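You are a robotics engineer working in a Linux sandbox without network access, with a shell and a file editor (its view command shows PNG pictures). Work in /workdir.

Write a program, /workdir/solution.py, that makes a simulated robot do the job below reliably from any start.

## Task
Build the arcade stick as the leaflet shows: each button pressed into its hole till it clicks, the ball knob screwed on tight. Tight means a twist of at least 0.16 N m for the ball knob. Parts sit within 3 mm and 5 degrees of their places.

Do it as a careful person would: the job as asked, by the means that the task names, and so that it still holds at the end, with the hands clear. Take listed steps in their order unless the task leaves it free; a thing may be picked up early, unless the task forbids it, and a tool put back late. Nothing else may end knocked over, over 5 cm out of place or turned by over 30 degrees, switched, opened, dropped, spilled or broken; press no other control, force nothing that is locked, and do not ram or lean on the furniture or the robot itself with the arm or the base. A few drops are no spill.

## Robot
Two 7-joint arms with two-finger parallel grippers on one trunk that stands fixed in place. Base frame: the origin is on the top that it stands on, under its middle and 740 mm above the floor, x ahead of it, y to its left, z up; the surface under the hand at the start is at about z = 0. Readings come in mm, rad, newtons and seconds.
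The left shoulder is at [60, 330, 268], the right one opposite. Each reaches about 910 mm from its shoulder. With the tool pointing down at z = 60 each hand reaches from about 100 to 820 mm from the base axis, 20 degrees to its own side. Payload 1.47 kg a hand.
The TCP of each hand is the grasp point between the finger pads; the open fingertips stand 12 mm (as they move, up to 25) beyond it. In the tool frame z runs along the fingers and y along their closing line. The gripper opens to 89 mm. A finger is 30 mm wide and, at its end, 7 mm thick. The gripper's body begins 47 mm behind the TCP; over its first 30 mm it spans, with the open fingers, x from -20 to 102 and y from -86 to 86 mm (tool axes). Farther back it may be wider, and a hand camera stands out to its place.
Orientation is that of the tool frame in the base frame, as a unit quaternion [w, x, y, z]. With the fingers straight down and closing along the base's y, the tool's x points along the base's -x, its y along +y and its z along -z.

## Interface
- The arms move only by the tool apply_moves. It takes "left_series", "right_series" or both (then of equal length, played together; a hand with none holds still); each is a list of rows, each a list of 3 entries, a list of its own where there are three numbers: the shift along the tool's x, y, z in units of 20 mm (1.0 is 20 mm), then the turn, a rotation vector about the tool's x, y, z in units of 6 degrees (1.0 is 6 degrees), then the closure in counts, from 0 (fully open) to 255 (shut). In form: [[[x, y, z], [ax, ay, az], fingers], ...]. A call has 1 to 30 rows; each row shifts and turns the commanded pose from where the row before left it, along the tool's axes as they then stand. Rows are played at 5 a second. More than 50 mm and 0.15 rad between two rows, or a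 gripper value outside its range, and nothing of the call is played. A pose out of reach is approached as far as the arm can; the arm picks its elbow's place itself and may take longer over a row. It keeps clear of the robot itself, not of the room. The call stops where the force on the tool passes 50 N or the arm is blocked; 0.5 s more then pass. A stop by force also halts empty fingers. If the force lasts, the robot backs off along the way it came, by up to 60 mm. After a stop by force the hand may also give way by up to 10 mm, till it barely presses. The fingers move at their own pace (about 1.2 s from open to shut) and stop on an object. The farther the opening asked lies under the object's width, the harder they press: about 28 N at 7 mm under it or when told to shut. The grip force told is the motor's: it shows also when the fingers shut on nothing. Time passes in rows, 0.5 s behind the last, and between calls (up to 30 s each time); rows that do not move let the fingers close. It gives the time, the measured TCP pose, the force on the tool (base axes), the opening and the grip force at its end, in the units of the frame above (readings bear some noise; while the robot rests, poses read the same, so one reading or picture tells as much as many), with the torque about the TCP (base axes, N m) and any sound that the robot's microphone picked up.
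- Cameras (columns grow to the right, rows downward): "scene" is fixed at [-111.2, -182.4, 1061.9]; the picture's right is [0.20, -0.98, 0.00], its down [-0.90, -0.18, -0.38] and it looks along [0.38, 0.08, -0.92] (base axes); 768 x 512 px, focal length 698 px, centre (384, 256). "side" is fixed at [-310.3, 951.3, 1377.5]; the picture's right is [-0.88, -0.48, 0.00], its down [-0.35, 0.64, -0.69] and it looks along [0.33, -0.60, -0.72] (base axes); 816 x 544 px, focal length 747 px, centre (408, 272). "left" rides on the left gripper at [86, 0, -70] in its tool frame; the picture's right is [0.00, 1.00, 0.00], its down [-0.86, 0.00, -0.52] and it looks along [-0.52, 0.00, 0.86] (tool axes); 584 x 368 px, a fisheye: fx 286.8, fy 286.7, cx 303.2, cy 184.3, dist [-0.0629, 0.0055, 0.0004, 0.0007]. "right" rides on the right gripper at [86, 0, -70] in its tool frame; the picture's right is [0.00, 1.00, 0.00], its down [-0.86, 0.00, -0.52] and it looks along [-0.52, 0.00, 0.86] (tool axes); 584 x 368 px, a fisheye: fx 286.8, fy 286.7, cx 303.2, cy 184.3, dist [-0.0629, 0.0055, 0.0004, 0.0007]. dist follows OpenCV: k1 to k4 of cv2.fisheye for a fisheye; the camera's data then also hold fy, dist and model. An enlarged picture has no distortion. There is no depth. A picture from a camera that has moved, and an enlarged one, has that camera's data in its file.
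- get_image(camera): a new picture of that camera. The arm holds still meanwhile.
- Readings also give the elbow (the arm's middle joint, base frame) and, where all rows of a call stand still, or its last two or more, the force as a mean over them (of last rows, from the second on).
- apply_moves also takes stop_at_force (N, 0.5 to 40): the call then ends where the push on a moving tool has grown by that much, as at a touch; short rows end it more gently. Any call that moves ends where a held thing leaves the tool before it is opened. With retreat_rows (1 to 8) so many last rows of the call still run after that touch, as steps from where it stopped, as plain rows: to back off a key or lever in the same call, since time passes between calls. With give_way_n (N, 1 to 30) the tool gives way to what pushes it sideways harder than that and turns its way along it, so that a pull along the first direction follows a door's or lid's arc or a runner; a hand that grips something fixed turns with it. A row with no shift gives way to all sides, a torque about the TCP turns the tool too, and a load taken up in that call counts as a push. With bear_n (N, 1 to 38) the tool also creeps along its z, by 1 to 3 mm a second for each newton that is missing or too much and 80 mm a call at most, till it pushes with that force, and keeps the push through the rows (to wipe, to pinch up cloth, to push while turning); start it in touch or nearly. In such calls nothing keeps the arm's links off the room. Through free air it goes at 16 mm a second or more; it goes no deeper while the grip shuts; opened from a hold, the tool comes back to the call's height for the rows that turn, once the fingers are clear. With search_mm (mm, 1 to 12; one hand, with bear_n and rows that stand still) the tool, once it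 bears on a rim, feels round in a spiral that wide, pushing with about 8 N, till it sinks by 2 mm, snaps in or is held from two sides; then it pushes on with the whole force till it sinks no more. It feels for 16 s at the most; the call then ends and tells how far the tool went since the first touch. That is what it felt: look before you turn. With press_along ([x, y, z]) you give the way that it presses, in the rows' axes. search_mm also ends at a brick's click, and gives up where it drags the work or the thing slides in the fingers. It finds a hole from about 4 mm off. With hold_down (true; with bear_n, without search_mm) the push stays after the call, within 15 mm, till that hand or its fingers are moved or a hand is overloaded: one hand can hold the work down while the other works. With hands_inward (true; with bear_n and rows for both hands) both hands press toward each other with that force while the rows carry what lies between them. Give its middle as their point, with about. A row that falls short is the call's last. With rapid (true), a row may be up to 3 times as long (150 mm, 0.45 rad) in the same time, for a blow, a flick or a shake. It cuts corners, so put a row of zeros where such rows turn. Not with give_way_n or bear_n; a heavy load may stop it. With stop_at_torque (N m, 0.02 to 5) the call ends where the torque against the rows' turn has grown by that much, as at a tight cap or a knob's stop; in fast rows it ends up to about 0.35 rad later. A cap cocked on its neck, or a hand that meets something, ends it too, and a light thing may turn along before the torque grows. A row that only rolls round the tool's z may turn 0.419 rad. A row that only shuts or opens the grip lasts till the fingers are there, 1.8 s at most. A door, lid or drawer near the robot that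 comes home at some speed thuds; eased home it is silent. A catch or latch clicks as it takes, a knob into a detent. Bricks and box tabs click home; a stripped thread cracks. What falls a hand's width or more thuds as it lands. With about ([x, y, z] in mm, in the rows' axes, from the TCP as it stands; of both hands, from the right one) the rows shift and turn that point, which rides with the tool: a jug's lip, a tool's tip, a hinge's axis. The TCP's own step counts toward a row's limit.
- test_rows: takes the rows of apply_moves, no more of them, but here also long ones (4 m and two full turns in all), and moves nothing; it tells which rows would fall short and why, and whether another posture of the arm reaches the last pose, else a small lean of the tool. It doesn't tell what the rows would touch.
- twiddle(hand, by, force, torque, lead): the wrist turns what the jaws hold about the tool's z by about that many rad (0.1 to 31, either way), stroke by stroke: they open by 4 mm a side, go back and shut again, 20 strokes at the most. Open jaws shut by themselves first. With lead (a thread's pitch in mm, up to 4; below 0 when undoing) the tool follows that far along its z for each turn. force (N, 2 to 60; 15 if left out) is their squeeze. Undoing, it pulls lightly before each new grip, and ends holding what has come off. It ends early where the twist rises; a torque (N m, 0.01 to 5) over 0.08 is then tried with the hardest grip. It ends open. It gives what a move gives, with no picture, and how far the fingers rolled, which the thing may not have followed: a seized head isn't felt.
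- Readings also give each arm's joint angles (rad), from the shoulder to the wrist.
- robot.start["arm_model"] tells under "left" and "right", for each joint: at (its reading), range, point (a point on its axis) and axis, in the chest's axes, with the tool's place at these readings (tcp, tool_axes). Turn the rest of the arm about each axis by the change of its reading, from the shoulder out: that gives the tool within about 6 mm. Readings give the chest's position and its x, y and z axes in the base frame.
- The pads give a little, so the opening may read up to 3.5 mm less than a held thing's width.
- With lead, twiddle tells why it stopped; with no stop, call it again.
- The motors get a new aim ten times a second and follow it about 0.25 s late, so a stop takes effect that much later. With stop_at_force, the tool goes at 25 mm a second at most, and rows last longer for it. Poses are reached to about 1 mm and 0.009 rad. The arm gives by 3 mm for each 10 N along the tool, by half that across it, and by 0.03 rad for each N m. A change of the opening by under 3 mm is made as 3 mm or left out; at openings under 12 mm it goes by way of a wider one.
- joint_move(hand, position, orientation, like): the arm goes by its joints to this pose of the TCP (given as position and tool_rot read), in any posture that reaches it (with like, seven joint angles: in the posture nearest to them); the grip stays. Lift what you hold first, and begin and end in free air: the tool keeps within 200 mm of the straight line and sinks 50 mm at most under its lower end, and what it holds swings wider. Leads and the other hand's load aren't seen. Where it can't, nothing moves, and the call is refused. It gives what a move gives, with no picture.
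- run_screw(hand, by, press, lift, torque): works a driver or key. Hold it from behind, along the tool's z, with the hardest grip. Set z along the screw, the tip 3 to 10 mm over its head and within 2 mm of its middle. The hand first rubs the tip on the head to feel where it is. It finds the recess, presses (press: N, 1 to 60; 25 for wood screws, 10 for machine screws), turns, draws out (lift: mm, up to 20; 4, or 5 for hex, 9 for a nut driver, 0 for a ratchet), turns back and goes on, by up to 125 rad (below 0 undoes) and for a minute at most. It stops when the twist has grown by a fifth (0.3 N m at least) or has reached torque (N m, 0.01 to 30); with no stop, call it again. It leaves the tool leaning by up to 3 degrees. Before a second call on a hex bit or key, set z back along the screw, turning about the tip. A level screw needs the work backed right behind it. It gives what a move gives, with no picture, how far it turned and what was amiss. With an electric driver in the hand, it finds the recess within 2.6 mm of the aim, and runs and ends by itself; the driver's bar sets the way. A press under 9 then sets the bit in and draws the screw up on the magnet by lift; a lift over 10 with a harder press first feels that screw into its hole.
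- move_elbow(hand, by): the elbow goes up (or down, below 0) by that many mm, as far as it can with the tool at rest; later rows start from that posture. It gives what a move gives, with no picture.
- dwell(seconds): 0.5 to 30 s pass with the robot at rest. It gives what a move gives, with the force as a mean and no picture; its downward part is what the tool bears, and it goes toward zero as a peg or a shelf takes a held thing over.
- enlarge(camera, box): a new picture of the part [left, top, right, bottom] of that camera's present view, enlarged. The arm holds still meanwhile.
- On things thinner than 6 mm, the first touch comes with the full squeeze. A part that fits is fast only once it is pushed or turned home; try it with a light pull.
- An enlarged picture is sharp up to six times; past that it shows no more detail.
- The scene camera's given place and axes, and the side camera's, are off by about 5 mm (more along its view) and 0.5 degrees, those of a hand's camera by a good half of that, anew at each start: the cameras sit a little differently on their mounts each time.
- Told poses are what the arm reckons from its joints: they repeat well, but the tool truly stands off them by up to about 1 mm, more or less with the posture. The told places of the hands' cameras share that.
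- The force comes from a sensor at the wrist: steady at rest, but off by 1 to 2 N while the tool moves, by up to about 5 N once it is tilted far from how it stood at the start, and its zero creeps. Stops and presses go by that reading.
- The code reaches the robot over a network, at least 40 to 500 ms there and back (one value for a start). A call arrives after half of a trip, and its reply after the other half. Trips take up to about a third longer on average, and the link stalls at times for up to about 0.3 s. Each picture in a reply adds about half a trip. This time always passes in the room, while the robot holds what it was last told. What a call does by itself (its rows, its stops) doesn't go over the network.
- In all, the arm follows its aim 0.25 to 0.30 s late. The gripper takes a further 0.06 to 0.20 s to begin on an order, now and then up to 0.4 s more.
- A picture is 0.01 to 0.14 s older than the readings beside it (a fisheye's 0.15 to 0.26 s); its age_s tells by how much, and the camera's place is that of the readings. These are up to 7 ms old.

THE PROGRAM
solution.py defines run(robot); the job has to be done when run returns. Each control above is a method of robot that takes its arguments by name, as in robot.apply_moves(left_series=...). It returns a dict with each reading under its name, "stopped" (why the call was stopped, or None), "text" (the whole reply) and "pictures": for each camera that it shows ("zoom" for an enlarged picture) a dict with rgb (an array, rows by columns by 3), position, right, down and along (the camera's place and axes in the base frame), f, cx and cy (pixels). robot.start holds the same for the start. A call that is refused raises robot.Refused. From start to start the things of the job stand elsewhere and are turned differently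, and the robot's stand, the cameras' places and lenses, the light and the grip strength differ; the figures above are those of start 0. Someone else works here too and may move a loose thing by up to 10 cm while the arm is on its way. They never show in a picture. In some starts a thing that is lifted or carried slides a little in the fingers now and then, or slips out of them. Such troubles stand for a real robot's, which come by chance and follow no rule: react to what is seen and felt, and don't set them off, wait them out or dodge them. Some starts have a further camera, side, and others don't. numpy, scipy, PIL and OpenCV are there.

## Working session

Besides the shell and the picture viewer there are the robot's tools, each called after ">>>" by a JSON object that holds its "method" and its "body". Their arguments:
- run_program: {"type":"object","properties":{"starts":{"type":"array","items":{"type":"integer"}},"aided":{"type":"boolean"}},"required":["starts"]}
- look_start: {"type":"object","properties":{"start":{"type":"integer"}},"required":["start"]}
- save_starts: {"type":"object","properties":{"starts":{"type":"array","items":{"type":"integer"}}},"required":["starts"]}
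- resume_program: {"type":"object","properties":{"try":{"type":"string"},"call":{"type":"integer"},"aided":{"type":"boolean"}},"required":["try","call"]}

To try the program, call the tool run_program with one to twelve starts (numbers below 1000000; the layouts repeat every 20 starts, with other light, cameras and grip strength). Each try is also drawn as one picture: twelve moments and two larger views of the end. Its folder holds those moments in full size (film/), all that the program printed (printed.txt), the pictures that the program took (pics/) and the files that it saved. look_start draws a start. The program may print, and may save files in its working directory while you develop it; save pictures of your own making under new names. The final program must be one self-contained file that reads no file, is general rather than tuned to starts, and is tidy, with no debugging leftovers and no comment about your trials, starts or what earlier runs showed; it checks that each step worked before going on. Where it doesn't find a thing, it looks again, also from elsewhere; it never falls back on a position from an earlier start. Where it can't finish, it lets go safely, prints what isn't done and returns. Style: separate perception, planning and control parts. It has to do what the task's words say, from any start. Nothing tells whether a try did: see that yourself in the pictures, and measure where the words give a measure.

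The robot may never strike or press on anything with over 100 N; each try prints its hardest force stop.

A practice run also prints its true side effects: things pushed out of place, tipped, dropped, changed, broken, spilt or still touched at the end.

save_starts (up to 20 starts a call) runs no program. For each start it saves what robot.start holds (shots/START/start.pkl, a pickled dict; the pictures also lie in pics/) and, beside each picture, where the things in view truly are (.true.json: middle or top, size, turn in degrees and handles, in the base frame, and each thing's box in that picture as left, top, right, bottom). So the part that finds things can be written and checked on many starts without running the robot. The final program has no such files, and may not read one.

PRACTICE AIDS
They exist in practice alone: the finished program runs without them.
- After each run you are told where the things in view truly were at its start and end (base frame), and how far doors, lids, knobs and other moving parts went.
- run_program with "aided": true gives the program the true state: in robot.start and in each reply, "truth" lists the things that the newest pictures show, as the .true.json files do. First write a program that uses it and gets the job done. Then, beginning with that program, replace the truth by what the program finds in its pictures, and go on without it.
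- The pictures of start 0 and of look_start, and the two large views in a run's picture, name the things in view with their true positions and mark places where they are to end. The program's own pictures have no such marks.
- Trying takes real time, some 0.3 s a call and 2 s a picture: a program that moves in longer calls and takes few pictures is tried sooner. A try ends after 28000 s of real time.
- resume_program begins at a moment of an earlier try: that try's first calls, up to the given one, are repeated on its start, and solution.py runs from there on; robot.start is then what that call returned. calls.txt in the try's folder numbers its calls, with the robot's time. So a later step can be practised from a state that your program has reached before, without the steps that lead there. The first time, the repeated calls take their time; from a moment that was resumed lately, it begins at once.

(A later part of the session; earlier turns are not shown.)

```bash
cd /workdir; cat build.sh; wc -l src/*.py; cat tmp/s1.py
```

```text
#!/bin/bash
# with extra files: dev build (keeps note() lines); without: final build (note() lines stripped)
cd /workdir; python3 - "$@" <<'P'
import glob,sys,re
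parts=[open(f).read().strip('\n') for f in sorted(glob.glob('src/*.py'))]
text='\n\n\n'.join(parts)+'\n'
open('core.py','w').write(text+'\ndef note(*a): pass\n')
if sys.argv[1:]: text+='\n\n'+'\n\n\n'.join(open(f).read().strip('\n') for f in sys.argv[1:])+'\n'
else: text=re.sub(r'(?m)^ *note\(.*\n','',text)
open('solution.py','w').write(text)
P
python3 -m py_compile solution.py
  110 src/00_head.py
  162 src/10_geometry.py
   96 src/20_view.py
  149 src/22_case.py
   87 src/24_parts.py
   76 src/25_edges.py
   58 src/26_washer.py
  113 src/28_locate.py
  307 src/30_plan.py
  185 src/40_arm.py
  376 src/50_job.py
 1719 total
_SAB.update(only=('ball',),kinds=('ball',),stages='B')
ATTEMPTS=3
_aim2=Job.aim_at
_pick=Job.pick
def _pk2(job,part,*a):
    job.arm.robot.get_image(camera=job.arm.side); note('PICK',part,round(part.tilt),'true',[(t[1],t[2]) for t in _S['truth']['T'] if 'knob' in t[0]]); _pick(job,part,*a)
Job.pick=_pk2
```

```bash
cd /workdir; cat src/50_job.py
```

```text
# =============================================================================
# The job
# =============================================================================

ATTEMPTS = 6


class Job:
    """Works through the leaflet with one arm at a time; the other waits at its side."""

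    def __init__(self, robot):
        self.arms = {side: Arm(robot, side) for side in INWARD}
        self.arm = None
        self.case = None
        self.holders = {}
        self.done = []
        self.astray = False     # whether the part of this step may have been left on the case
        self.failed = []        # grasps of this step that came to nothing
        self.held = None        # the part between the fingers, in the tool frame
        self.first_ball = None  # the ball as it was first seen, on its peg
        self.gone = {side: set() for side in INWARD}    # kinds of which a side seems to have no more

    def use(self, side):
        for arm in self.arms.values():
            if arm.side != side and self.arm in (arm, None):
                arm.travel(parking_pose(arm.side))
        self.arm = self.arms[side]
        self.arm.fingers(FULL_GAP)
        return self.arm

    def fitted_parts(self):
        return [standing(step.kind, self.case.to_base(step.place), step.home_z) for step in self.done]

    def surroundings(self, spots=()):
        return Surroundings(self.case, [holder for holder in self.holders.values() if holder],
                            posts_of(self.fitted_parts()) + posts_of(spots, 12.0))

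    # ---- looking

    def look_for_case(self):
        for pose in case_lookouts(self.arm.side):
            self.arm.travel(pose)
            case = find_case(self.arm.look())
            if case:
                return case
        return None

    def survey(self):
        """Finds the case and calibrates both hand cameras on its panel."""
        for side in self.arms:
            self.use(side)
            self.case = self.case or self.look_for_case()
            if self.case:
                break
        else:
            raise Trouble("the case was not found")
        for side in sorted(self.arms, key=lambda side: side != self.arm.side):
            self.calibrate_camera(side)

    def calibrate_camera(self, side):
        arm = self.use(side)
        for _ in range(3):
            pictures = []
            for pose in calibration_poses(side, self.case):
                arm.travel(pose)
                pictures.append(arm.zoom(self.case.to_base(HOLES.mean(axis=0)), 80.0).picture)
            mount, case, error = calibrate(pictures, self.case)
            note("calib", side, mount.tolist(), case, error)
            if error < 0.2:
                arm.mount, self.case = mount, case
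                arm.white = panel_white([View(picture, mount) for picture in pictures], case)
                return
            self.case = self.look_for_case() or self.case
        raise Trouble("the panel was not seen clearly")

    def case_is_in_place(self, place):
        """Looks at the panel round a place and takes over any small shift of the case."""
        view = self.arm.zoom(self.case.to_base(place), 48.0)
        case = refine_case(view, self.case, range(len(self.done), len(HOLES)))
        note("refined", case and case.to_base(place) - self.case.to_base(place))
        self.case = case or self.case
        return case is not None

    def follow_case(self):
        """Looks whether the case has been moved."""
        case = self.look_for_case()
        if case and np.abs(case.to_base(HOLES) - self.case.to_base(HOLES)).max() > 6.0:
            note("CASE MOVED", case)
            self.case = case

    def close_views(self, place):
        views = []
        for pose in close_looks(self.arm.side, place, self.case):
            self.arm.travel(pose)
            views.append(self.arm.zoom(place, 45.0))
        return views

    def find(self, kind):
        """A loose part of a kind and what stands round it."""
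        for side in sorted(self.arms, key=lambda side: (kind in self.gone[side], side != self.arm.side)):
            self.use(side)
            for pose in part_lookouts(side, self.case, self.astray):
                found = self.find_from(pose, kind)
                if found:
                    return found
        raise Trouble(f"no loose {kind.name} was found")

    def find_from(self, lookout, kind):
        side, fitted = self.arm.side, self.fitted_parts()
        self.arm.travel(lookout)
        view = self.arm.look()
        self.holders[side] = find_holder(view, self.case) or self.holders.get(side)
        spots = [Part(other, place, UP) for other in (*BUTTONS.values(), SLEEVE, WASHER, BALL)
                 for place in spot_parts(view, other, self.case, fitted)]
        likely = [spot.middle for spot in spots if spot.kind is kind and within_reach(side, spot.middle, self.case)]
        for place in sorted(likely[:3], key=lambda place: not (self.astray and self.case.covers(place))):
            try:
                part = locate_part(self.close_views(place), kind, place, self.case, fitted)
            except NoWay:
                continue
            if part and all(np.linalg.norm(part.middle - other.middle) > 8.0 for other in fitted):
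                return part, neighbours_of(part, spots, self.case)
        return None

    def find_on_place(self, step):
        """The step's part, if it is in its hole or on the shaft."""
        self.arm.fingers(FULL_GAP)
        views = self.close_views(self.case.to_base(step.place, step.home_z + step.kind.height / 2))
        return locate_on_place(views, step, self.case, self.fitted_parts())

    # ---- handling

    def pick(self, part, neighbours=()):
        options = grasp_options(self.arm.side, part, self.surroundings(neighbours), self.failed)
        grasp = next((grasp for grasp in options if self.arm.hover(grasp.pose)), None)
        if grasp is None:
            raise Trouble(f"the fingers have no room round the {part.kind.name}")
        self.failed.append(grasp)
        self.close_on(grasp)
        self.failed.pop()

    def close_on(self, grasp):
        arm, kind = self.arm, grasp.part.kind
        note("grasp", grasp.pose.position, heading_of(grasp.pose.axes), angle_between(grasp.pose.axes[:, 2], -UP), grasp.overlap(grasp.pose), grasp.cost)
        above, tip = grasp.pose.moved(35.0 * UP), np.array([0.0, 0.0, 20.0])
        arm.set_gap(grasp.opening)
        arm.go_to(above.position)
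        arm.line_up(tip, above.to_base(tip))
        if not arm.lower(arm.pose.position[2] - grasp.pose.position[2], touch=4.0, step=5.0):
            arm.shift(arm.pose.position + 2.0 * UP - arm.aim.position)
            note("MET", grasp.overlap(arm.pose))
            if grasp.overlap(arm.pose) < min(1.0, grasp.overlap(grasp.pose) - 2.0):
                raise Trouble(f"the fingers met something on the way down to the {kind.name}")
        if lies_flat(grasp.part):
            arm.lower(8.0, touch=3.0, step=1.0)
        arm.fingers(0.0)
        note("gripped", arm.gap, arm.pose.position - grasp.pose.position, arm.force)
        if not (arm.holding and -9.0 < arm.gap - grasp.width < 3.0):
            raise Trouble(f"the fingers missed the {kind.name}")
        self.held = gripped(grasp.part, arm.pose)

    def check_grip(self):
        if not self.arm.holding:
            raise Trouble(f"the {self.held.kind.name} slipped out")

    def held_foot_z(self):
        return self.arm.pose.to_base(self.held.foot)[2]

    def carrying_height(self, pose):
        """The height at which the TCP takes the held part over the work to a pose."""
        return CARRY_Z + max(tool.position[2] - lowest_point(self.held, tool, self.arm.gap)
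                             for tool in (pose, self.arm.pose))

    def release(self):
        self.arm.fingers(self.arm.gap + 11.0)
        self.held = None
        self.arm.rise_to(TRAVEL_Z)

    def put_down(self):
        """Puts the held part on the bare panel, as near to upright as the hand can turn it, and returns it."""
        arm, self.astray = self.arm, True
        poses = putting_down_poses(arm.side, self.held, arm.gap, self.surroundings())
        pose = next((pose for pose in poses if arm.hover(pose, self.carrying_height(pose))), None)
        self.check_grip()
        if pose is None:
            raise Trouble(f"the {self.held.kind.name} can't be put down")
        note("put down", pose.position, heading_of(pose.axes), angle_between(pose.axes[:, 2], -UP), self.held.carried_by(pose).tilt)
        arm.go_to(pose.position + 14.0 * UP)
        arm.lower(15.0, touch=2.5, step=1.5)
        note("  touched at", arm.pose.position - pose.position)
        part = self.held.carried_by(arm.pose)
        self.release()
        return part

    def with_axis(self, ball, left):
        """The ball with its axis, as its bore shows or as it was left there; None if that is not known."""
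        self.first_ball = self.first_ball or ball
        if ball.tilt > 0.0:
            return ball
        return next((Part(BALL, ball.middle, rest.axis) for rest in (self.first_ball, left)
                     if rest and np.linalg.norm(rest.middle - ball.middle) < 4.0), None)

    def fetch(self, kind):
        """Takes a loose part upright into the fingers, standing it up first if it has fallen.
        A ball that hides its bore is rolled over till the bore is seen."""
        left = None
        for count in range(8):
            seen, neighbours = self.find(kind)
            known = self.with_axis(seen, left) if kind is BALL else seen
            part = known or Part(kind, seen.middle, yaw(40.0 * (count % 3 - 1) - INWARD[self.arm.side])[:, 0])
            self.pick(part, neighbours)
            if part.tilt <= LEANING or kind is WASHER and -15.0 < pitch_to_stand(self.held) < 62.0:
                return
            put = self.put_down()
            left = put if known else None
        raise Trouble(f"the {kind.name} did not stand up")

    def let_go(self):
        """Frees the hand after a trouble."""
        try:
            if self.held and self.arm.holding:
                self.put_down()
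        except Trouble:
            if self.arm.holding:
                self.arm.lower(self.arm.pose.position[2] - 20.0, touch=3.0)
        if self.arm.counts == Arm.SHUT:
            self.arm.fingers(self.arm.gap + 11.0)
        self.held = None
        self.arm.rise_to(TRAVEL_Z)

    # ---- fitting

    def aim_at(self, step):
        """Brings the held part over its place, and sees how it lies in the fingers and where the place is."""
        arm = self.arm
        for _ in range(2):
            pose = carrying_pose(self.held, self.case.to_base(step.place, CARRY_Z), INWARD[arm.side])
            arm.travel(pose, self.carrying_height(pose))
            self.check_grip()
            if self.case_is_in_place(step.place):
                break
            self.follow_case()
        else:
            raise Trouble(f"the place for the {step.kind.name} was not seen")
        expected = self.held.carried_by(arm.pose)
        seen = locate_held(arm.zoom(expected.middle, 36.0), expected, arm.pose, arm.gap)
        if seen is None:
            raise Trouble(f"the {step.kind.name} has turned in the fingers")
        self.held = gripped(seen, arm.pose)

    def enter(self, step):
        """Starts the held part into its hole or onto the shaft."""
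        arm = self.arm
        for attempt in range(4):
            self.aim_at(step)
            above = self.case.to_base(step.place, step.rim_z + 7.0)
            arm.go_to(arm.aim.position + above - arm.pose.to_base(self.held.foot), step=15.0)
            arm.line_up(self.held.foot, above)
            arm.lower(self.held_foot_z() - step.entered_z + 4.0, touch=3.0)
            self.check_grip()
            note("lowered", arm.pose.to_base(self.held.foot) - self.case.to_base(step.place, 0.0), arm.force)
            if attempt > 0 and self.held_foot_z() > step.entered_z + 0.5:
                arm.feel(6.0, 3.0)
                self.check_grip()
                note("FELT", self.held_foot_z(), arm.reply["stopped"])
            if self.held_foot_z() < step.entered_z:
                return
        raise Trouble(f"the {step.kind.name} did not find its way")

    def slide_down(self, step):
        """Lowers the entered part as far as the fingers can go with it, and lets it go."""
        arm = self.arm
        floor = SEATED_Z + step.kind.height if is_button(step.kind) else PANEL_Z
        travel = min(self.held_foot_z() - step.home_z, finger_points(arm.pose, arm.gap)[:, 2].min() - floor) - 1.5
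        free = arm.lower(travel, touch=12.0 if is_button(step.kind) else 8.0, step=2.0)
        note("slid", free, self.held_foot_z(), arm.force)
        if not free and step.kind is SLEEVE and arm.holding and self.held_foot_z() > step.home_z + 8.0:
            arm.feel(6.0, 2.0)
            note("FELT", self.held_foot_z(), arm.reply["stopped"])
        self.release()

    def press_home(self, step, button):
        """Presses a button that sits in its hole with the shut fingers till it clicks."""
        arm, clicks = self.arm, self.arm.clicks
        tip = np.array([0.0, 0.0, fingertip_reach(0.0)])
        above = self.case.to_base(step.place, button.foot[2] + step.kind.height + 6.0)
        arm.fingers(0.0)
        arm.go_to(arm.aim.position + above - arm.pose.to_base(tip))
        arm.line_up(tip, above)
        arm.lower(9.0, touch=3.0, step=1.5)
        rest = arm.force[2]
        for depth in (7.0,) + (3.0,) * 12:
            pressed = arm.shift(-depth * UP, step=1.5)
            standing_out = arm.pose.to_base(tip)[2] - step.home_z - step.kind.height
            if arm.clicks > clicks or not pressed or arm.force[2] - rest > 34.0 or standing_out < -4.0:
                break
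        note("pressed", arm.clicks - clicks, arm.force, standing_out)
        arm.rise_to(TRAVEL_Z)
        if not -3.0 < standing_out < (2.5 if arm.clicks > clicks else 1.0):
            raise Trouble(f"the {step.kind.name} did not click in")

    def centre_on(self, step):
        """Takes a new grip of the ball on its thread if the wrist would not turn it about its middle."""
        arm = self.arm
        ball = standing(step.kind, self.case.to_base(step.place), self.held_foot_z())
        off = self.held.grip_point - [0.0, 0.0, fingertip_reach(arm.gap) - step.kind.overlap]
        note("off centre", off, angle_between(arm.pose.axes[:, 2], -UP))
        if abs(off[0]) > 1.5 or off[2] > 5.0 or angle_between(arm.pose.axes[:, 2], -UP) > 2.0:
            self.release()
            self.pick(ball)

    def screw_on(self, step):
        """Turns the held ball till it is tight, and tries that once more."""
        self.centre_on(step)
        self.held = None
        tight = any(self.arm.twist(20.0) for _ in range(5)) and self.arm.twist(1.0)
        note("twisted", tight, self.arm.reply["stopped"])
        self.arm.rise_to(self.arm.aim.position[2] + 50.0)
        if not tight:
            raise Trouble(f"the {step.kind.name} did not come tight")

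    def fit(self, step):
        """One go at a step.  After a trouble the part may have fallen into its place."""
        part = self.find_on_place(step) if self.astray else None
        if part is None:
            self.fetch(step.kind)
            self.enter(step)
        elif step.kind is BALL or not (is_button(step.kind) or is_home(part, step)):
            self.pick(part)
        if self.held:
            (self.screw_on if step.kind is BALL else self.slide_down)(step)
            part = self.find_on_place(step)
        if part and is_button(step.kind):
            self.press_home(step, part)
        elif not part or not is_home(part, step):
            raise Trouble(f"the {step.kind.name} is not in its place")

    def do_step(self, step):
        self.astray, self.failed = False, []
        for attempt in range(ATTEMPTS):
            try:
                if attempt:
                    self.let_go()
                    self.follow_case()
                self.fit(step)
            except Trouble as trouble:
                note("TROUBLE", str(trouble))
                self.astray = True
                if attempt == ATTEMPTS - 1:
                    raise
            else:
                self.done.append(step)
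                self.gone[self.arm.side].add(step.kind)
                note("DONE", step.kind.name)
                return

    def build(self):
        self.survey()
        for step in STEPS:
            self.do_step(step)

    def withdraw(self):
        if self.arm:
            self.let_go()
            self.arm.travel(parking_pose(self.arm.side))


def run(robot):
    job = Job(robot)
    for stage in (job.build, job.withdraw):
        try:
            stage()
        except (Trouble, robot.Refused) as trouble:
            print("Stopped:", trouble)
    left = [step.kind.name for step in STEPS[len(job.done):]]
    print("Not done: " + ", ".join(left) if left else "The arcade stick is built.")
```

```bash
cd /workdir; cat src/00_head.py src/10_geometry.py src/20_view.py src/22_case.py
```

```text
"""Builds the arcade stick as its leaflet shows.

Order: the red, yellow, green and blue pairs of buttons, then the shaft sleeve,
the dust washer and the ball knob.  Lengths are in mm and forces in newtons;
points are in the base frame unless a name says otherwise.

Sections: the kit, geometry, perception, planning, control, the job.
"""
import itertools
from dataclasses import dataclass

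import cv2
import numpy as np
from scipy.ndimage import gaussian_filter, gaussian_filter1d, map_coordinates
from scipy.optimize import least_squares
from scipy.spatial.transform import Rotation

# =============================================================================
# The kit and the hand
# =============================================================================

# The case, in its own frame: origin under its middle, y from the buttons to the stick.
CASE_HALF = np.array([105.0, 150.0])
PANEL_Z = 52.0
HOLE_RADIUS = 15.0
HOLES = np.array([(x + row, y) for x, y in ((-24, 0), (-10, -37), (-10, -76), (-17, -115))
                  for row in (0, 39)], float)
HOLE_COLOURS = ("red", "red", "yellow", "yellow", "green", "green", "blue", "blue")
SHAFT = (0.0, 88.0)
SHAFT_TOP_Z = 89.0
RING_RADIUS = 36.0          # printed on the panel round the shaft
KEYS = ((83.0, -71.0), (83.0, -93.0), (83.0, -115.0))   # small controls that must not be pressed
SPARE_SPOT = (62.0, 112.0)  # bare panel, where a part can be put down
HOLDER_HALF = np.array([95.0, 65.0])
HOLDER_Z = 20.0
SURFACES = (0.0, HOLDER_Z, PANEL_Z)


@dataclass(frozen=True)
class Kind:
    """A kind of part.  Its shape is a stack of convex turned pieces, each given by
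    its profile: pairs of height above the part's foot and radius."""
    name: str
    colour: str
    pieces: tuple
    levels: tuple           # heights at which its foot can stand
    grip_z: float           # where the fingers press, above its foot
    overlap: float          # how far the fingertips go past that

    @property
    def height(self):
        return self.pieces[-1][-1][0]

    @property
    def radius(self):
        return max(radius for piece in self.pieces for _, radius in piece)


SEATED_Z = 28.0             # a button's foot once it has clicked in
BUTTON_SHAPE = (((0.0, 11.75), (4.5, 14.5), (24.0, 14.5)),
                ((24.0, 16.8), (26.3, 17.0), (27.0, 16.3)),
                ((27.0, 12.5), (29.8, 12.5), (31.3, 11.9), (32.0, 10.3)))
SLEEVE_SHAPE = (((0.0, 6.0), (0.5, 6.5), (26.5, 6.5), (27.0, 6.0)),)
WASHER_SHAPE = (((0.0, 18.9), (1.9, 18.9)), ((1.9, 7.3), (2.0, 7.3)))     # the second piece draws its bore
BALL_SHAPE = (tuple((16.8 - 17.2 * np.cos(angle), 17.2 * np.sin(angle))
                    for angle in np.linspace(np.arccos(16.8 / 17.2), np.pi, 17)),)
BUTTONS = {colour: Kind(f"{colour} button", colour, BUTTON_SHAPE, SURFACES + (4.0, SEATED_Z + 1.2), 25.5, 8.0)
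           for colour in HOLE_COLOURS}
SLEEVE = Kind("shaft sleeve", "orange", SLEEVE_SHAPE, SURFACES, 20.0, 8.0)
WASHER = Kind("dust washer", "black", WASHER_SHAPE, SURFACES + (28.0,), 1.0, 5.0)
BALL = Kind("ball knob", "orange", BALL_SHAPE, SURFACES, 16.8, 11.5)
THREAD_PITCH = 1.0
TIGHT = 0.3                 # N m; the task asks for 0.16 at least


@dataclass(frozen=True)
class Step:
    """A step of the leaflet.  Heights are those of the part's foot."""
    kind: Kind
    place: tuple            # in the case's frame
    rim_z: float            # where it meets its hole or the shaft
    entered_z: float        # under this it has found its way
    home_z: float


STEPS = [Step(BUTTONS[colour], tuple(hole), PANEL_Z, 50.3, SEATED_Z) for colour, hole in zip(HOLE_COLOURS, HOLES)]
STEPS += [Step(SLEEVE, SHAFT, SHAFT_TOP_Z, 87.0, PANEL_Z), Step(WASHER, SHAFT, SHAFT_TOP_Z, 77.5, PANEL_Z),
          Step(BALL, SHAFT, SHAFT_TOP_Z, 87.7, 80.0)]

# Hues (degrees) and the least saturation at each, with the panel as white.
COLOURS = {"red": ((-20, 11), (0.45, 0.55)), "orange": ((13, 30), (0.45, 0.72)),
           "yellow": ((35, 44, 60), (0.82, 0.52, 0.52)), "green": ((86, 150), (0.35, 0.35)),
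           "blue": ((-154, -114), (0.42, 0.42))}

# The hand, in the tool frame.
CAMERA_PLACE = np.array([86.0, 0.0, -70.0])
CAMERA_PITCH = 31.1         # degrees between the camera's view and the fingers
FULL_GAP = 88.8
FINGER_HALF_WIDTH = 15.0
FINGER_THICKNESS = 7.0
HAND_BEHIND = 47.0          # where the gripper's body begins
CAMERA_REACH = 102.0


class Trouble(Exception):
    """A step could not be done."""


class NoWay(Trouble):
    """The arm can't get to a pose."""
# =============================================================================
# Geometry
# =============================================================================

UP = np.array([0.0, 0.0, 1.0])
FINGERS_DOWN = np.diag([-1.0, 1.0, -1.0])


def unit(vector):
    return vector / np.linalg.norm(vector, axis=-1, keepdims=True)


def at_height(xy, z):
    xy = np.asarray(xy, float)[..., :2]
    return np.concatenate([xy, np.full(xy.shape[:-1] + (1,), float(z))], axis=-1)


def turn(rotation_vector):
    return Rotation.from_rotvec(rotation_vector).as_matrix()


def turn_vector(matrix):
    return Rotation.from_matrix(matrix).as_rotvec()


def yaw(degrees):
    return turn(np.radians(degrees) * UP)


def bearing(vector):
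    return float(np.degrees(np.arctan2(vector[1], vector[0])))


def wrap(degrees):
    return (degrees + 180.0) % 360.0 - 180.0


def angle_between(a, b):
    return float(np.degrees(np.arctan2(np.linalg.norm(np.cross(a, b)), np.dot(a, b))))


def swing(start, end):
    """The smallest rotation that takes one direction to another."""
    axis = np.cross(start, end)
    if np.linalg.norm(axis) < 1e-9:
        return np.eye(3) if np.dot(start, end) > 0 else FINGERS_DOWN
    return turn(unit(axis) * np.radians(angle_between(start, end)))


def tool_axes(heading, pitch=0.0):
    """Fingers down.  At heading 0 the camera is on the robot's side of the hand;
    a positive pitch swings the fingertips toward the camera's side."""
    return yaw(heading) @ turn([0.0, np.radians(pitch), 0.0]) @ FINGERS_DOWN


def heading_of(axes):
    return bearing(-(swing(axes[:, 2], -UP) @ axes)[:, 0])


def fingertip_reach(gap):
    """How far the fingertips stand beyond the TCP: the fingers swing on 55 mm links."""
    return np.sqrt(55.0 ** 2 - (35.5 - (FULL_GAP - gap) / 2) ** 2) - 30.3


@dataclass
class Pose:
    position: np.ndarray
    axes: np.ndarray

    def to_base(self, points):
        return self.position + np.asarray(points, float) @ self.axes.T

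    def to_local(self, points):
        return (np.asarray(points, float) - self.position) @ self.axes

    def moved(self, shift):
        return Pose(self.position + shift, self.axes)

    def at_z(self, z):
        return Pose(at_height(self.position, z), self.axes)


def finger_solids(pose, gap, thickness=FINGER_THICKNESS):
    """The corners of the two fingers."""
    return [pose.to_base(list(itertools.product((-FINGER_HALF_WIDTH, FINGER_HALF_WIDTH),
                                                (side * gap / 2, side * (gap / 2 + thickness)),
                                                (fingertip_reach(gap) - 50.0, fingertip_reach(gap)))))
            for side in (-1, 1)]


@dataclass
class Block:
    """Something with a rectangular outline that stands on the table."""
    middle: np.ndarray
    heading: float
    half = np.zeros(2)
    top = 0.0

    def to_base(self, xy, z=PANEL_Z):
        return at_height(self.middle + np.asarray(xy, float) @ yaw(self.heading)[:2, :2].T, z)

    def to_local(self, points):
        return (np.asarray(points, float)[..., :2] - self.middle) @ yaw(self.heading)[:2, :2]

    def covers(self, points, margin=0.0):
        return np.all(np.abs(self.to_local(points)) < self.half + margin, axis=-1)


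class Case(Block):
    half, top = CASE_HALF, PANEL_Z


class Holder(Block):
    half, top = HOLDER_HALF, HOLDER_Z


@dataclass
class Part:
    """A part where it is seen; the axis points from its foot to its top."""
    kind: Kind
    middle: np.ndarray
    axis: np.ndarray

    @property
    def foot(self):
        return self.middle - self.axis * self.kind.height / 2

    @property
    def tilt(self):
        return angle_between(self.axis, UP)

    @property
    def grip_point(self):
        """Near its top, or near its foot if it is upside down."""
        return self.middle + (self.kind.grip_z - self.kind.height / 2) * (self.axis if self.tilt < 110.0 else -self.axis)

    def seen_from(self, pose):
        return Part(self.kind, pose.to_local(self.middle), self.axis @ pose.axes)

    def carried_by(self, pose):
        return Part(self.kind, pose.to_base(self.middle), pose.axes @ self.axis)

    def solids(self):
        """For each piece, points on its surface.  What is sunk into a hole is left out."""
        angles = np.radians(np.arange(0, 360, 10.0))
        circle = np.column_stack([np.cos(angles), np.sin(angles)]) @ swing(UP, self.axis)[:, :2].T
        solids = [np.vstack([self.foot + z * self.axis + radius * circle for z, radius in piece])
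                  for piece in self.kind.pieces]
        rims = [z for z in SURFACES if self.tilt < 1.0 and -2.0 < z - self.foot[2] < self.kind.height]
        return [np.maximum(solid, [-np.inf, -np.inf, min(rims, default=-np.inf)]) for solid in solids]

    @property
    def lowest(self):
        return np.vstack(self.solids())[:, 2].min()


def standing(kind, xy, foot_z):
    return Part(kind, at_height(xy, foot_z + kind.height / 2), UP)


def is_button(kind):
    return kind.pieces is BUTTON_SHAPE
# =============================================================================
# Perception: cameras
# =============================================================================

class View:
    """A picture and its camera.  The mount is the camera's offset from its told
    place: a shift (mm) and a turn (rad) in the camera's own axes.  White is the
    panel's colour in this camera."""

    def __init__(self, picture, mount=np.zeros(6), white=np.ones(3)):
        self.picture = picture
        self.white = white
        self.rgb = picture.get("rgb")
        told = np.column_stack([picture["right"], picture["down"], picture["along"]])
        self.origin = np.asarray(picture["position"], float) + told @ mount[:3]
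        self.axes = told @ turn(mount[3:])
        self.focal = np.array([picture["f"], picture.get("fy", picture["f"])], float)
        self.centre = np.array([picture["cx"], picture["cy"]], float) - 0.5
        self.fisheye = picture["dist"] if picture.get("model") == "fisheye" else None

    def _bend(self, angle):
        return angle * (1 + sum(k * angle ** (2 * n + 2) for n, k in enumerate(self.fisheye)))

    def project(self, points):
        local = (np.asarray(points, float) - self.origin) @ self.axes
        if self.fisheye is None:
            scale = 1.0 / np.maximum(local[..., 2], 1e-3)
        else:
            radius = np.maximum(np.hypot(local[..., 0], local[..., 1]), 1e-9)
            scale = self._bend(np.arctan2(radius, local[..., 2])) / radius
        return local[..., :2] * scale[..., None] * self.focal + self.centre

    def rays(self, pixels):
        flat = (np.asarray(pixels, float) - self.centre) / self.focal
        depth = np.ones(flat.shape[:-1])
        if self.fisheye is not None:
            bent = np.maximum(np.linalg.norm(flat, axis=-1), 1e-9)
            angle = bent.copy()
            for _ in range(8):
                angle += bent - self._bend(angle)
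            depth = bent / np.tan(angle)
        return unit(np.concatenate([flat, depth[..., None]], axis=-1)) @ self.axes.T

    def on_level(self, pixels, z):
        rays = self.rays(pixels)
        return self.origin + rays * (z - self.origin[2]) / np.minimum(rays[..., 2:], -1e-3)

    def sample(self, channel, points):
        """Values of a one-channel image where the points are seen; NaN outside it."""
        pixels = self.project(points)
        return map_coordinates(channel, [pixels[..., 1], pixels[..., 0]], order=1, cval=np.nan)

    def grey(self):
        return gaussian_filter(self.rgb.mean(axis=2), 0.8)

    def balanced(self, image=None, blur=1.0):
        image = self.rgb if image is None else image
        return cv2.GaussianBlur((image / self.white).astype(np.float32), (0, 0), blur)

    def scale_at(self, point):
        """Pixels per mm."""
        return self.focal[0] / np.linalg.norm(point - self.origin)

    def hull_mask(self, solids):
        """The pixels that convex solids cover, each given by its corner points."""
        mask = np.zeros(self.rgb.shape[:2], np.uint8)
        for corners in solids:
            pixels = np.clip(self.project(corners), -3000, 3000)
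            cv2.fillConvexPoly(mask, cv2.convexHull(np.round(pixels).astype(np.int32)), 1)
        return mask

    def plan(self, z, low, high, step=1.0, image=None):
        """The level plane at z as a map (rows along x, columns along y), and where it is seen."""
        x, y = np.meshgrid(np.arange(low[0], high[0], step), np.arange(low[1], high[1], step),
                           indexing="ij")
        pixels = self.project(at_height(np.stack([x, y], axis=-1), z)).astype(np.float32)
        seen = np.all((pixels >= 0) & (pixels <= np.array(self.rgb.shape[1::-1]) - 1), axis=-1)
        image = self.rgb if image is None else image
        return cv2.remap(image, pixels[..., 0], pixels[..., 1], cv2.INTER_LINEAR), seen


def disc(radius):
    size = 2 * int(round(radius)) + 1
    return cv2.getStructuringElement(cv2.MORPH_ELLIPSE, (size, size))


def round_spots(mask, least, most):
    """Middles and radii of the largest circles that fit into a mask, the widest first."""
    depth = cv2.distanceTransform(mask.astype(np.uint8), cv2.DIST_L2, cv2.DIST_MASK_PRECISE)
    depth = cv2.GaussianBlur(depth, (0, 0), 1.5)
    cells = np.argwhere((depth >= least) & (depth == cv2.dilate(depth, disc(least))))
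    spots = []
    for cell in sorted(cells, key=lambda cell: -depth[tuple(cell)]):
        if all(np.linalg.norm(cell - other) > 1.5 * radius for other, radius in spots):
            spots.append((cell.astype(float), float(depth[tuple(cell)])))
    return [(cell, radius) for cell, radius in spots if radius <= most]
# =============================================================================
# Perception: the case
# =============================================================================

def hole_candidates(view, low, high):
    """Middles of dark or coloured spots of a hole's size that lie in a bright surface."""
    image, seen = view.plan(PANEL_Z, low, high)
    light = cv2.GaussianBlur(image.min(axis=2).astype(np.float32), (0, 0), 1.0)
    around = cv2.morphologyEx(light, cv2.MORPH_CLOSE, np.ones((45, 45), np.uint8))
    spots = round_spots((light < 0.6 * around) & seen, 10.0, 19.0)
    return np.array([cell + low for cell, _ in spots]).reshape(-1, 2)


def find_case(view):
    """The case as told by its pattern of holes, empty or filled, or None."""
    spots = hole_candidates(view, np.array([50.0, -650.0]), np.array([700.0, 650.0]))
    best = (np.inf, None)
    for first, second in itertools.permutations(spots, 2):
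        if abs(np.linalg.norm(second - first) - 39.0) > 4.0:
            continue
        heading = bearing(second - first)
        for hole in HOLES[::2]:
            case = Case(first - (yaw(heading)[:2, :2] @ hole), heading)
            apart = np.linalg.norm(case.to_base(HOLES)[:, None, :2] - spots, axis=2)
            matched = apart.min(axis=1) < 9.0
            if matched.sum() < 7:
                continue
            model, found = HOLES[matched], spots[apart.argmin(axis=1)[matched]]
            spread = (model - model.mean(axis=0)) @ [1, 1j], (found - found.mean(axis=0)) @ [1, 1j]
            fitted = float(np.degrees(np.angle(np.vdot(*spread))))
            case = Case(found.mean(axis=0) - yaw(fitted)[:2, :2] @ model.mean(axis=0), fitted)
            error = np.linalg.norm(case.to_base(model)[:, :2] - found, axis=1).mean()
            if error < 2.5 and error - matched.sum() < best[0]:
                best = (error - matched.sum(), case)
    return best[1]


def circle_profiles(view, channel, middle, radius, angles, reach):
    """Image values across a level circle: the points (angle by offset) and their values."""
    offsets = np.arange(-reach, reach + 0.01, 0.1)
    outward = np.column_stack([np.cos(angles), np.sin(angles), np.zeros(len(angles))])
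    points = middle + outward[:, None] * (radius + offsets)[None, :, None]
    values = view.sample(channel, points)
    seen = ~np.isnan(values).any(axis=1)
    return points[seen], gaussian_filter1d(values[seen], 2.0, axis=1)


def peaks(points, response):
    """The point of the highest response along each profile, refined between samples."""
    rows = np.arange(len(response))
    top = response[:, 1:-1].argmax(axis=1) + 1
    before, here, after = (response[rows, top + k] for k in (-1, 0, 1))
    shift = np.clip(0.5 * (before - after) / np.minimum(before - 2 * here + after, -1e-9), -1, 1)
    return points[rows, top] + shift[:, None] * (points[rows, top + 1] - points[rows, top]), here


def panel_marks(view, case, empty_holes, reach):
    """Pixels on the panel's circles, as rows of (u, v, circle's x, circle's y, radius).

    Of a hole only the half nearer the camera is used: the far half shows its wall."""
    grey = view.grey()
    marks = [np.zeros((0, 5))]
    circles = [(HOLES[index], HOLE_RADIUS) for index in empty_holes] + [(SHAFT, RING_RADIUS)]
    for place, radius in circles:
        middle = case.to_base(place)
        if radius == HOLE_RADIUS:
            angles = np.radians(bearing(view.origin - middle) + np.linspace(-90, 90, 36))
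        else:
            angles = np.radians(np.arange(0, 360, 3.0))
        points, values = circle_profiles(view, grey, middle, radius, angles, reach)
        if not len(points):
            continue
        if radius == HOLE_RADIUS:
            found, _ = peaks(points, np.gradient(values, axis=1))
            clear = values[:, 0] < 0.6 * values[:, -1]
        else:
            found, darkest = peaks(points, -values)
            clear = -darkest < 0.85 * np.minimum(values[:, 0], values[:, -1])
        pixels = view.project(found[clear])
        marks.append(np.column_stack([pixels, np.tile([*place, radius], (len(pixels), 1))]))
    return np.vstack(marks)


def mark_errors(view, case, marks, z=PANEL_Z):
    """How far the marks lie off their circles, in mm as seen from 200 mm away."""
    points = view.on_level(marks[:, :2], z)
    off = np.linalg.norm(case.to_local(points) - marks[:, 2:4], axis=1) - marks[:, 4]
    return off * 200.0 / np.linalg.norm(points - view.origin, axis=1)


def calibrate(pictures, case):
    """Finds a hand camera's mount and the case together from several views of the bare panel.

    Returns the mount, the case and the typical error that is left."""
    count = len(pictures)
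    scale = np.array([1.0, 1.0, 1.0, 0.003, 0.003, 0.003])

    def unpack(values):
        return (values[:6] * scale, Case(values[6:8], values[8]), PANEL_Z + values[9],
                values[10:].reshape(count, 3))

    def views_of(values):
        mount, _, z, wander = unpack(values)
        views = [View(picture, mount) for picture in pictures]
        for view, shift in zip(views, wander):
            view.origin = view.origin + shift + (PANEL_Z - z) * UP
        return views

    def errors(values, marks):
        _, seen_case, z, wander = unpack(values)
        fits = [mark_errors(view, seen_case, rows) / 0.4 for view, rows in zip(views_of(values), marks)]
        return np.concatenate(fits + [values[:6] / 3.0, [(z - PANEL_Z) / 0.4], wander.ravel() / 0.3])

    values = np.concatenate([np.zeros(6), case.middle, [case.heading], np.zeros(1 + 3 * count)])
    for reach in (9.0, 4.0, 1.5):
        marks = [panel_marks(view, unpack(values)[1], range(len(HOLES)), reach)
                 for view in views_of(values)]
        fit = least_squares(errors, values, args=(marks,), loss="soft_l1", max_nfev=30)
        values = fit.x
    enough = sum(len(rows) for rows in marks) > 120 * count
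    mount, case, _, _ = unpack(values)
    return mount, case, 0.4 * float(np.median(np.abs(fit.fun))) if enough else np.inf


def panel_white(views, case):
    """The panel's colour, scaled to a green of one."""
    between = case.to_base([(x, y) for x in np.linspace(-50, 55, 15) for y in (-18, -56, -96)])
    colours = np.vstack([np.column_stack([view.sample(view.rgb[..., k].astype(float), between)
                                          for k in range(3)]) for view in views])
    colours = colours[np.nan_to_num(colours[:, 1]) > np.nanmedian(colours[:, 1])]
    return np.median(colours / colours[:, 1:2], axis=0)


def refine_case(view, case, empty_holes):
    """The case shifted so that its circles fit this view, or None where they don't."""
    for reach in (6.0, 2.0):
        marks = panel_marks(view, case, empty_holes, reach)
        if len(marks) < 15:
            return None
        start = case

        def errors(values):
            moved = Case(start.middle + values[:2], start.heading + values[2])
            return np.append(mark_errors(view, moved, marks) / 0.3, values * [0.1, 0.1, 2.0])

        fit = least_squares(errors, np.zeros(3), loss="cauchy")
        case = Case(start.middle + fit.x[:2], start.heading + fit.x[2])
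    fitting = np.abs(mark_errors(view, case, marks)) < 0.5
    return case if fitting.sum() >= 15 and fitting.mean() > 0.55 else None
```

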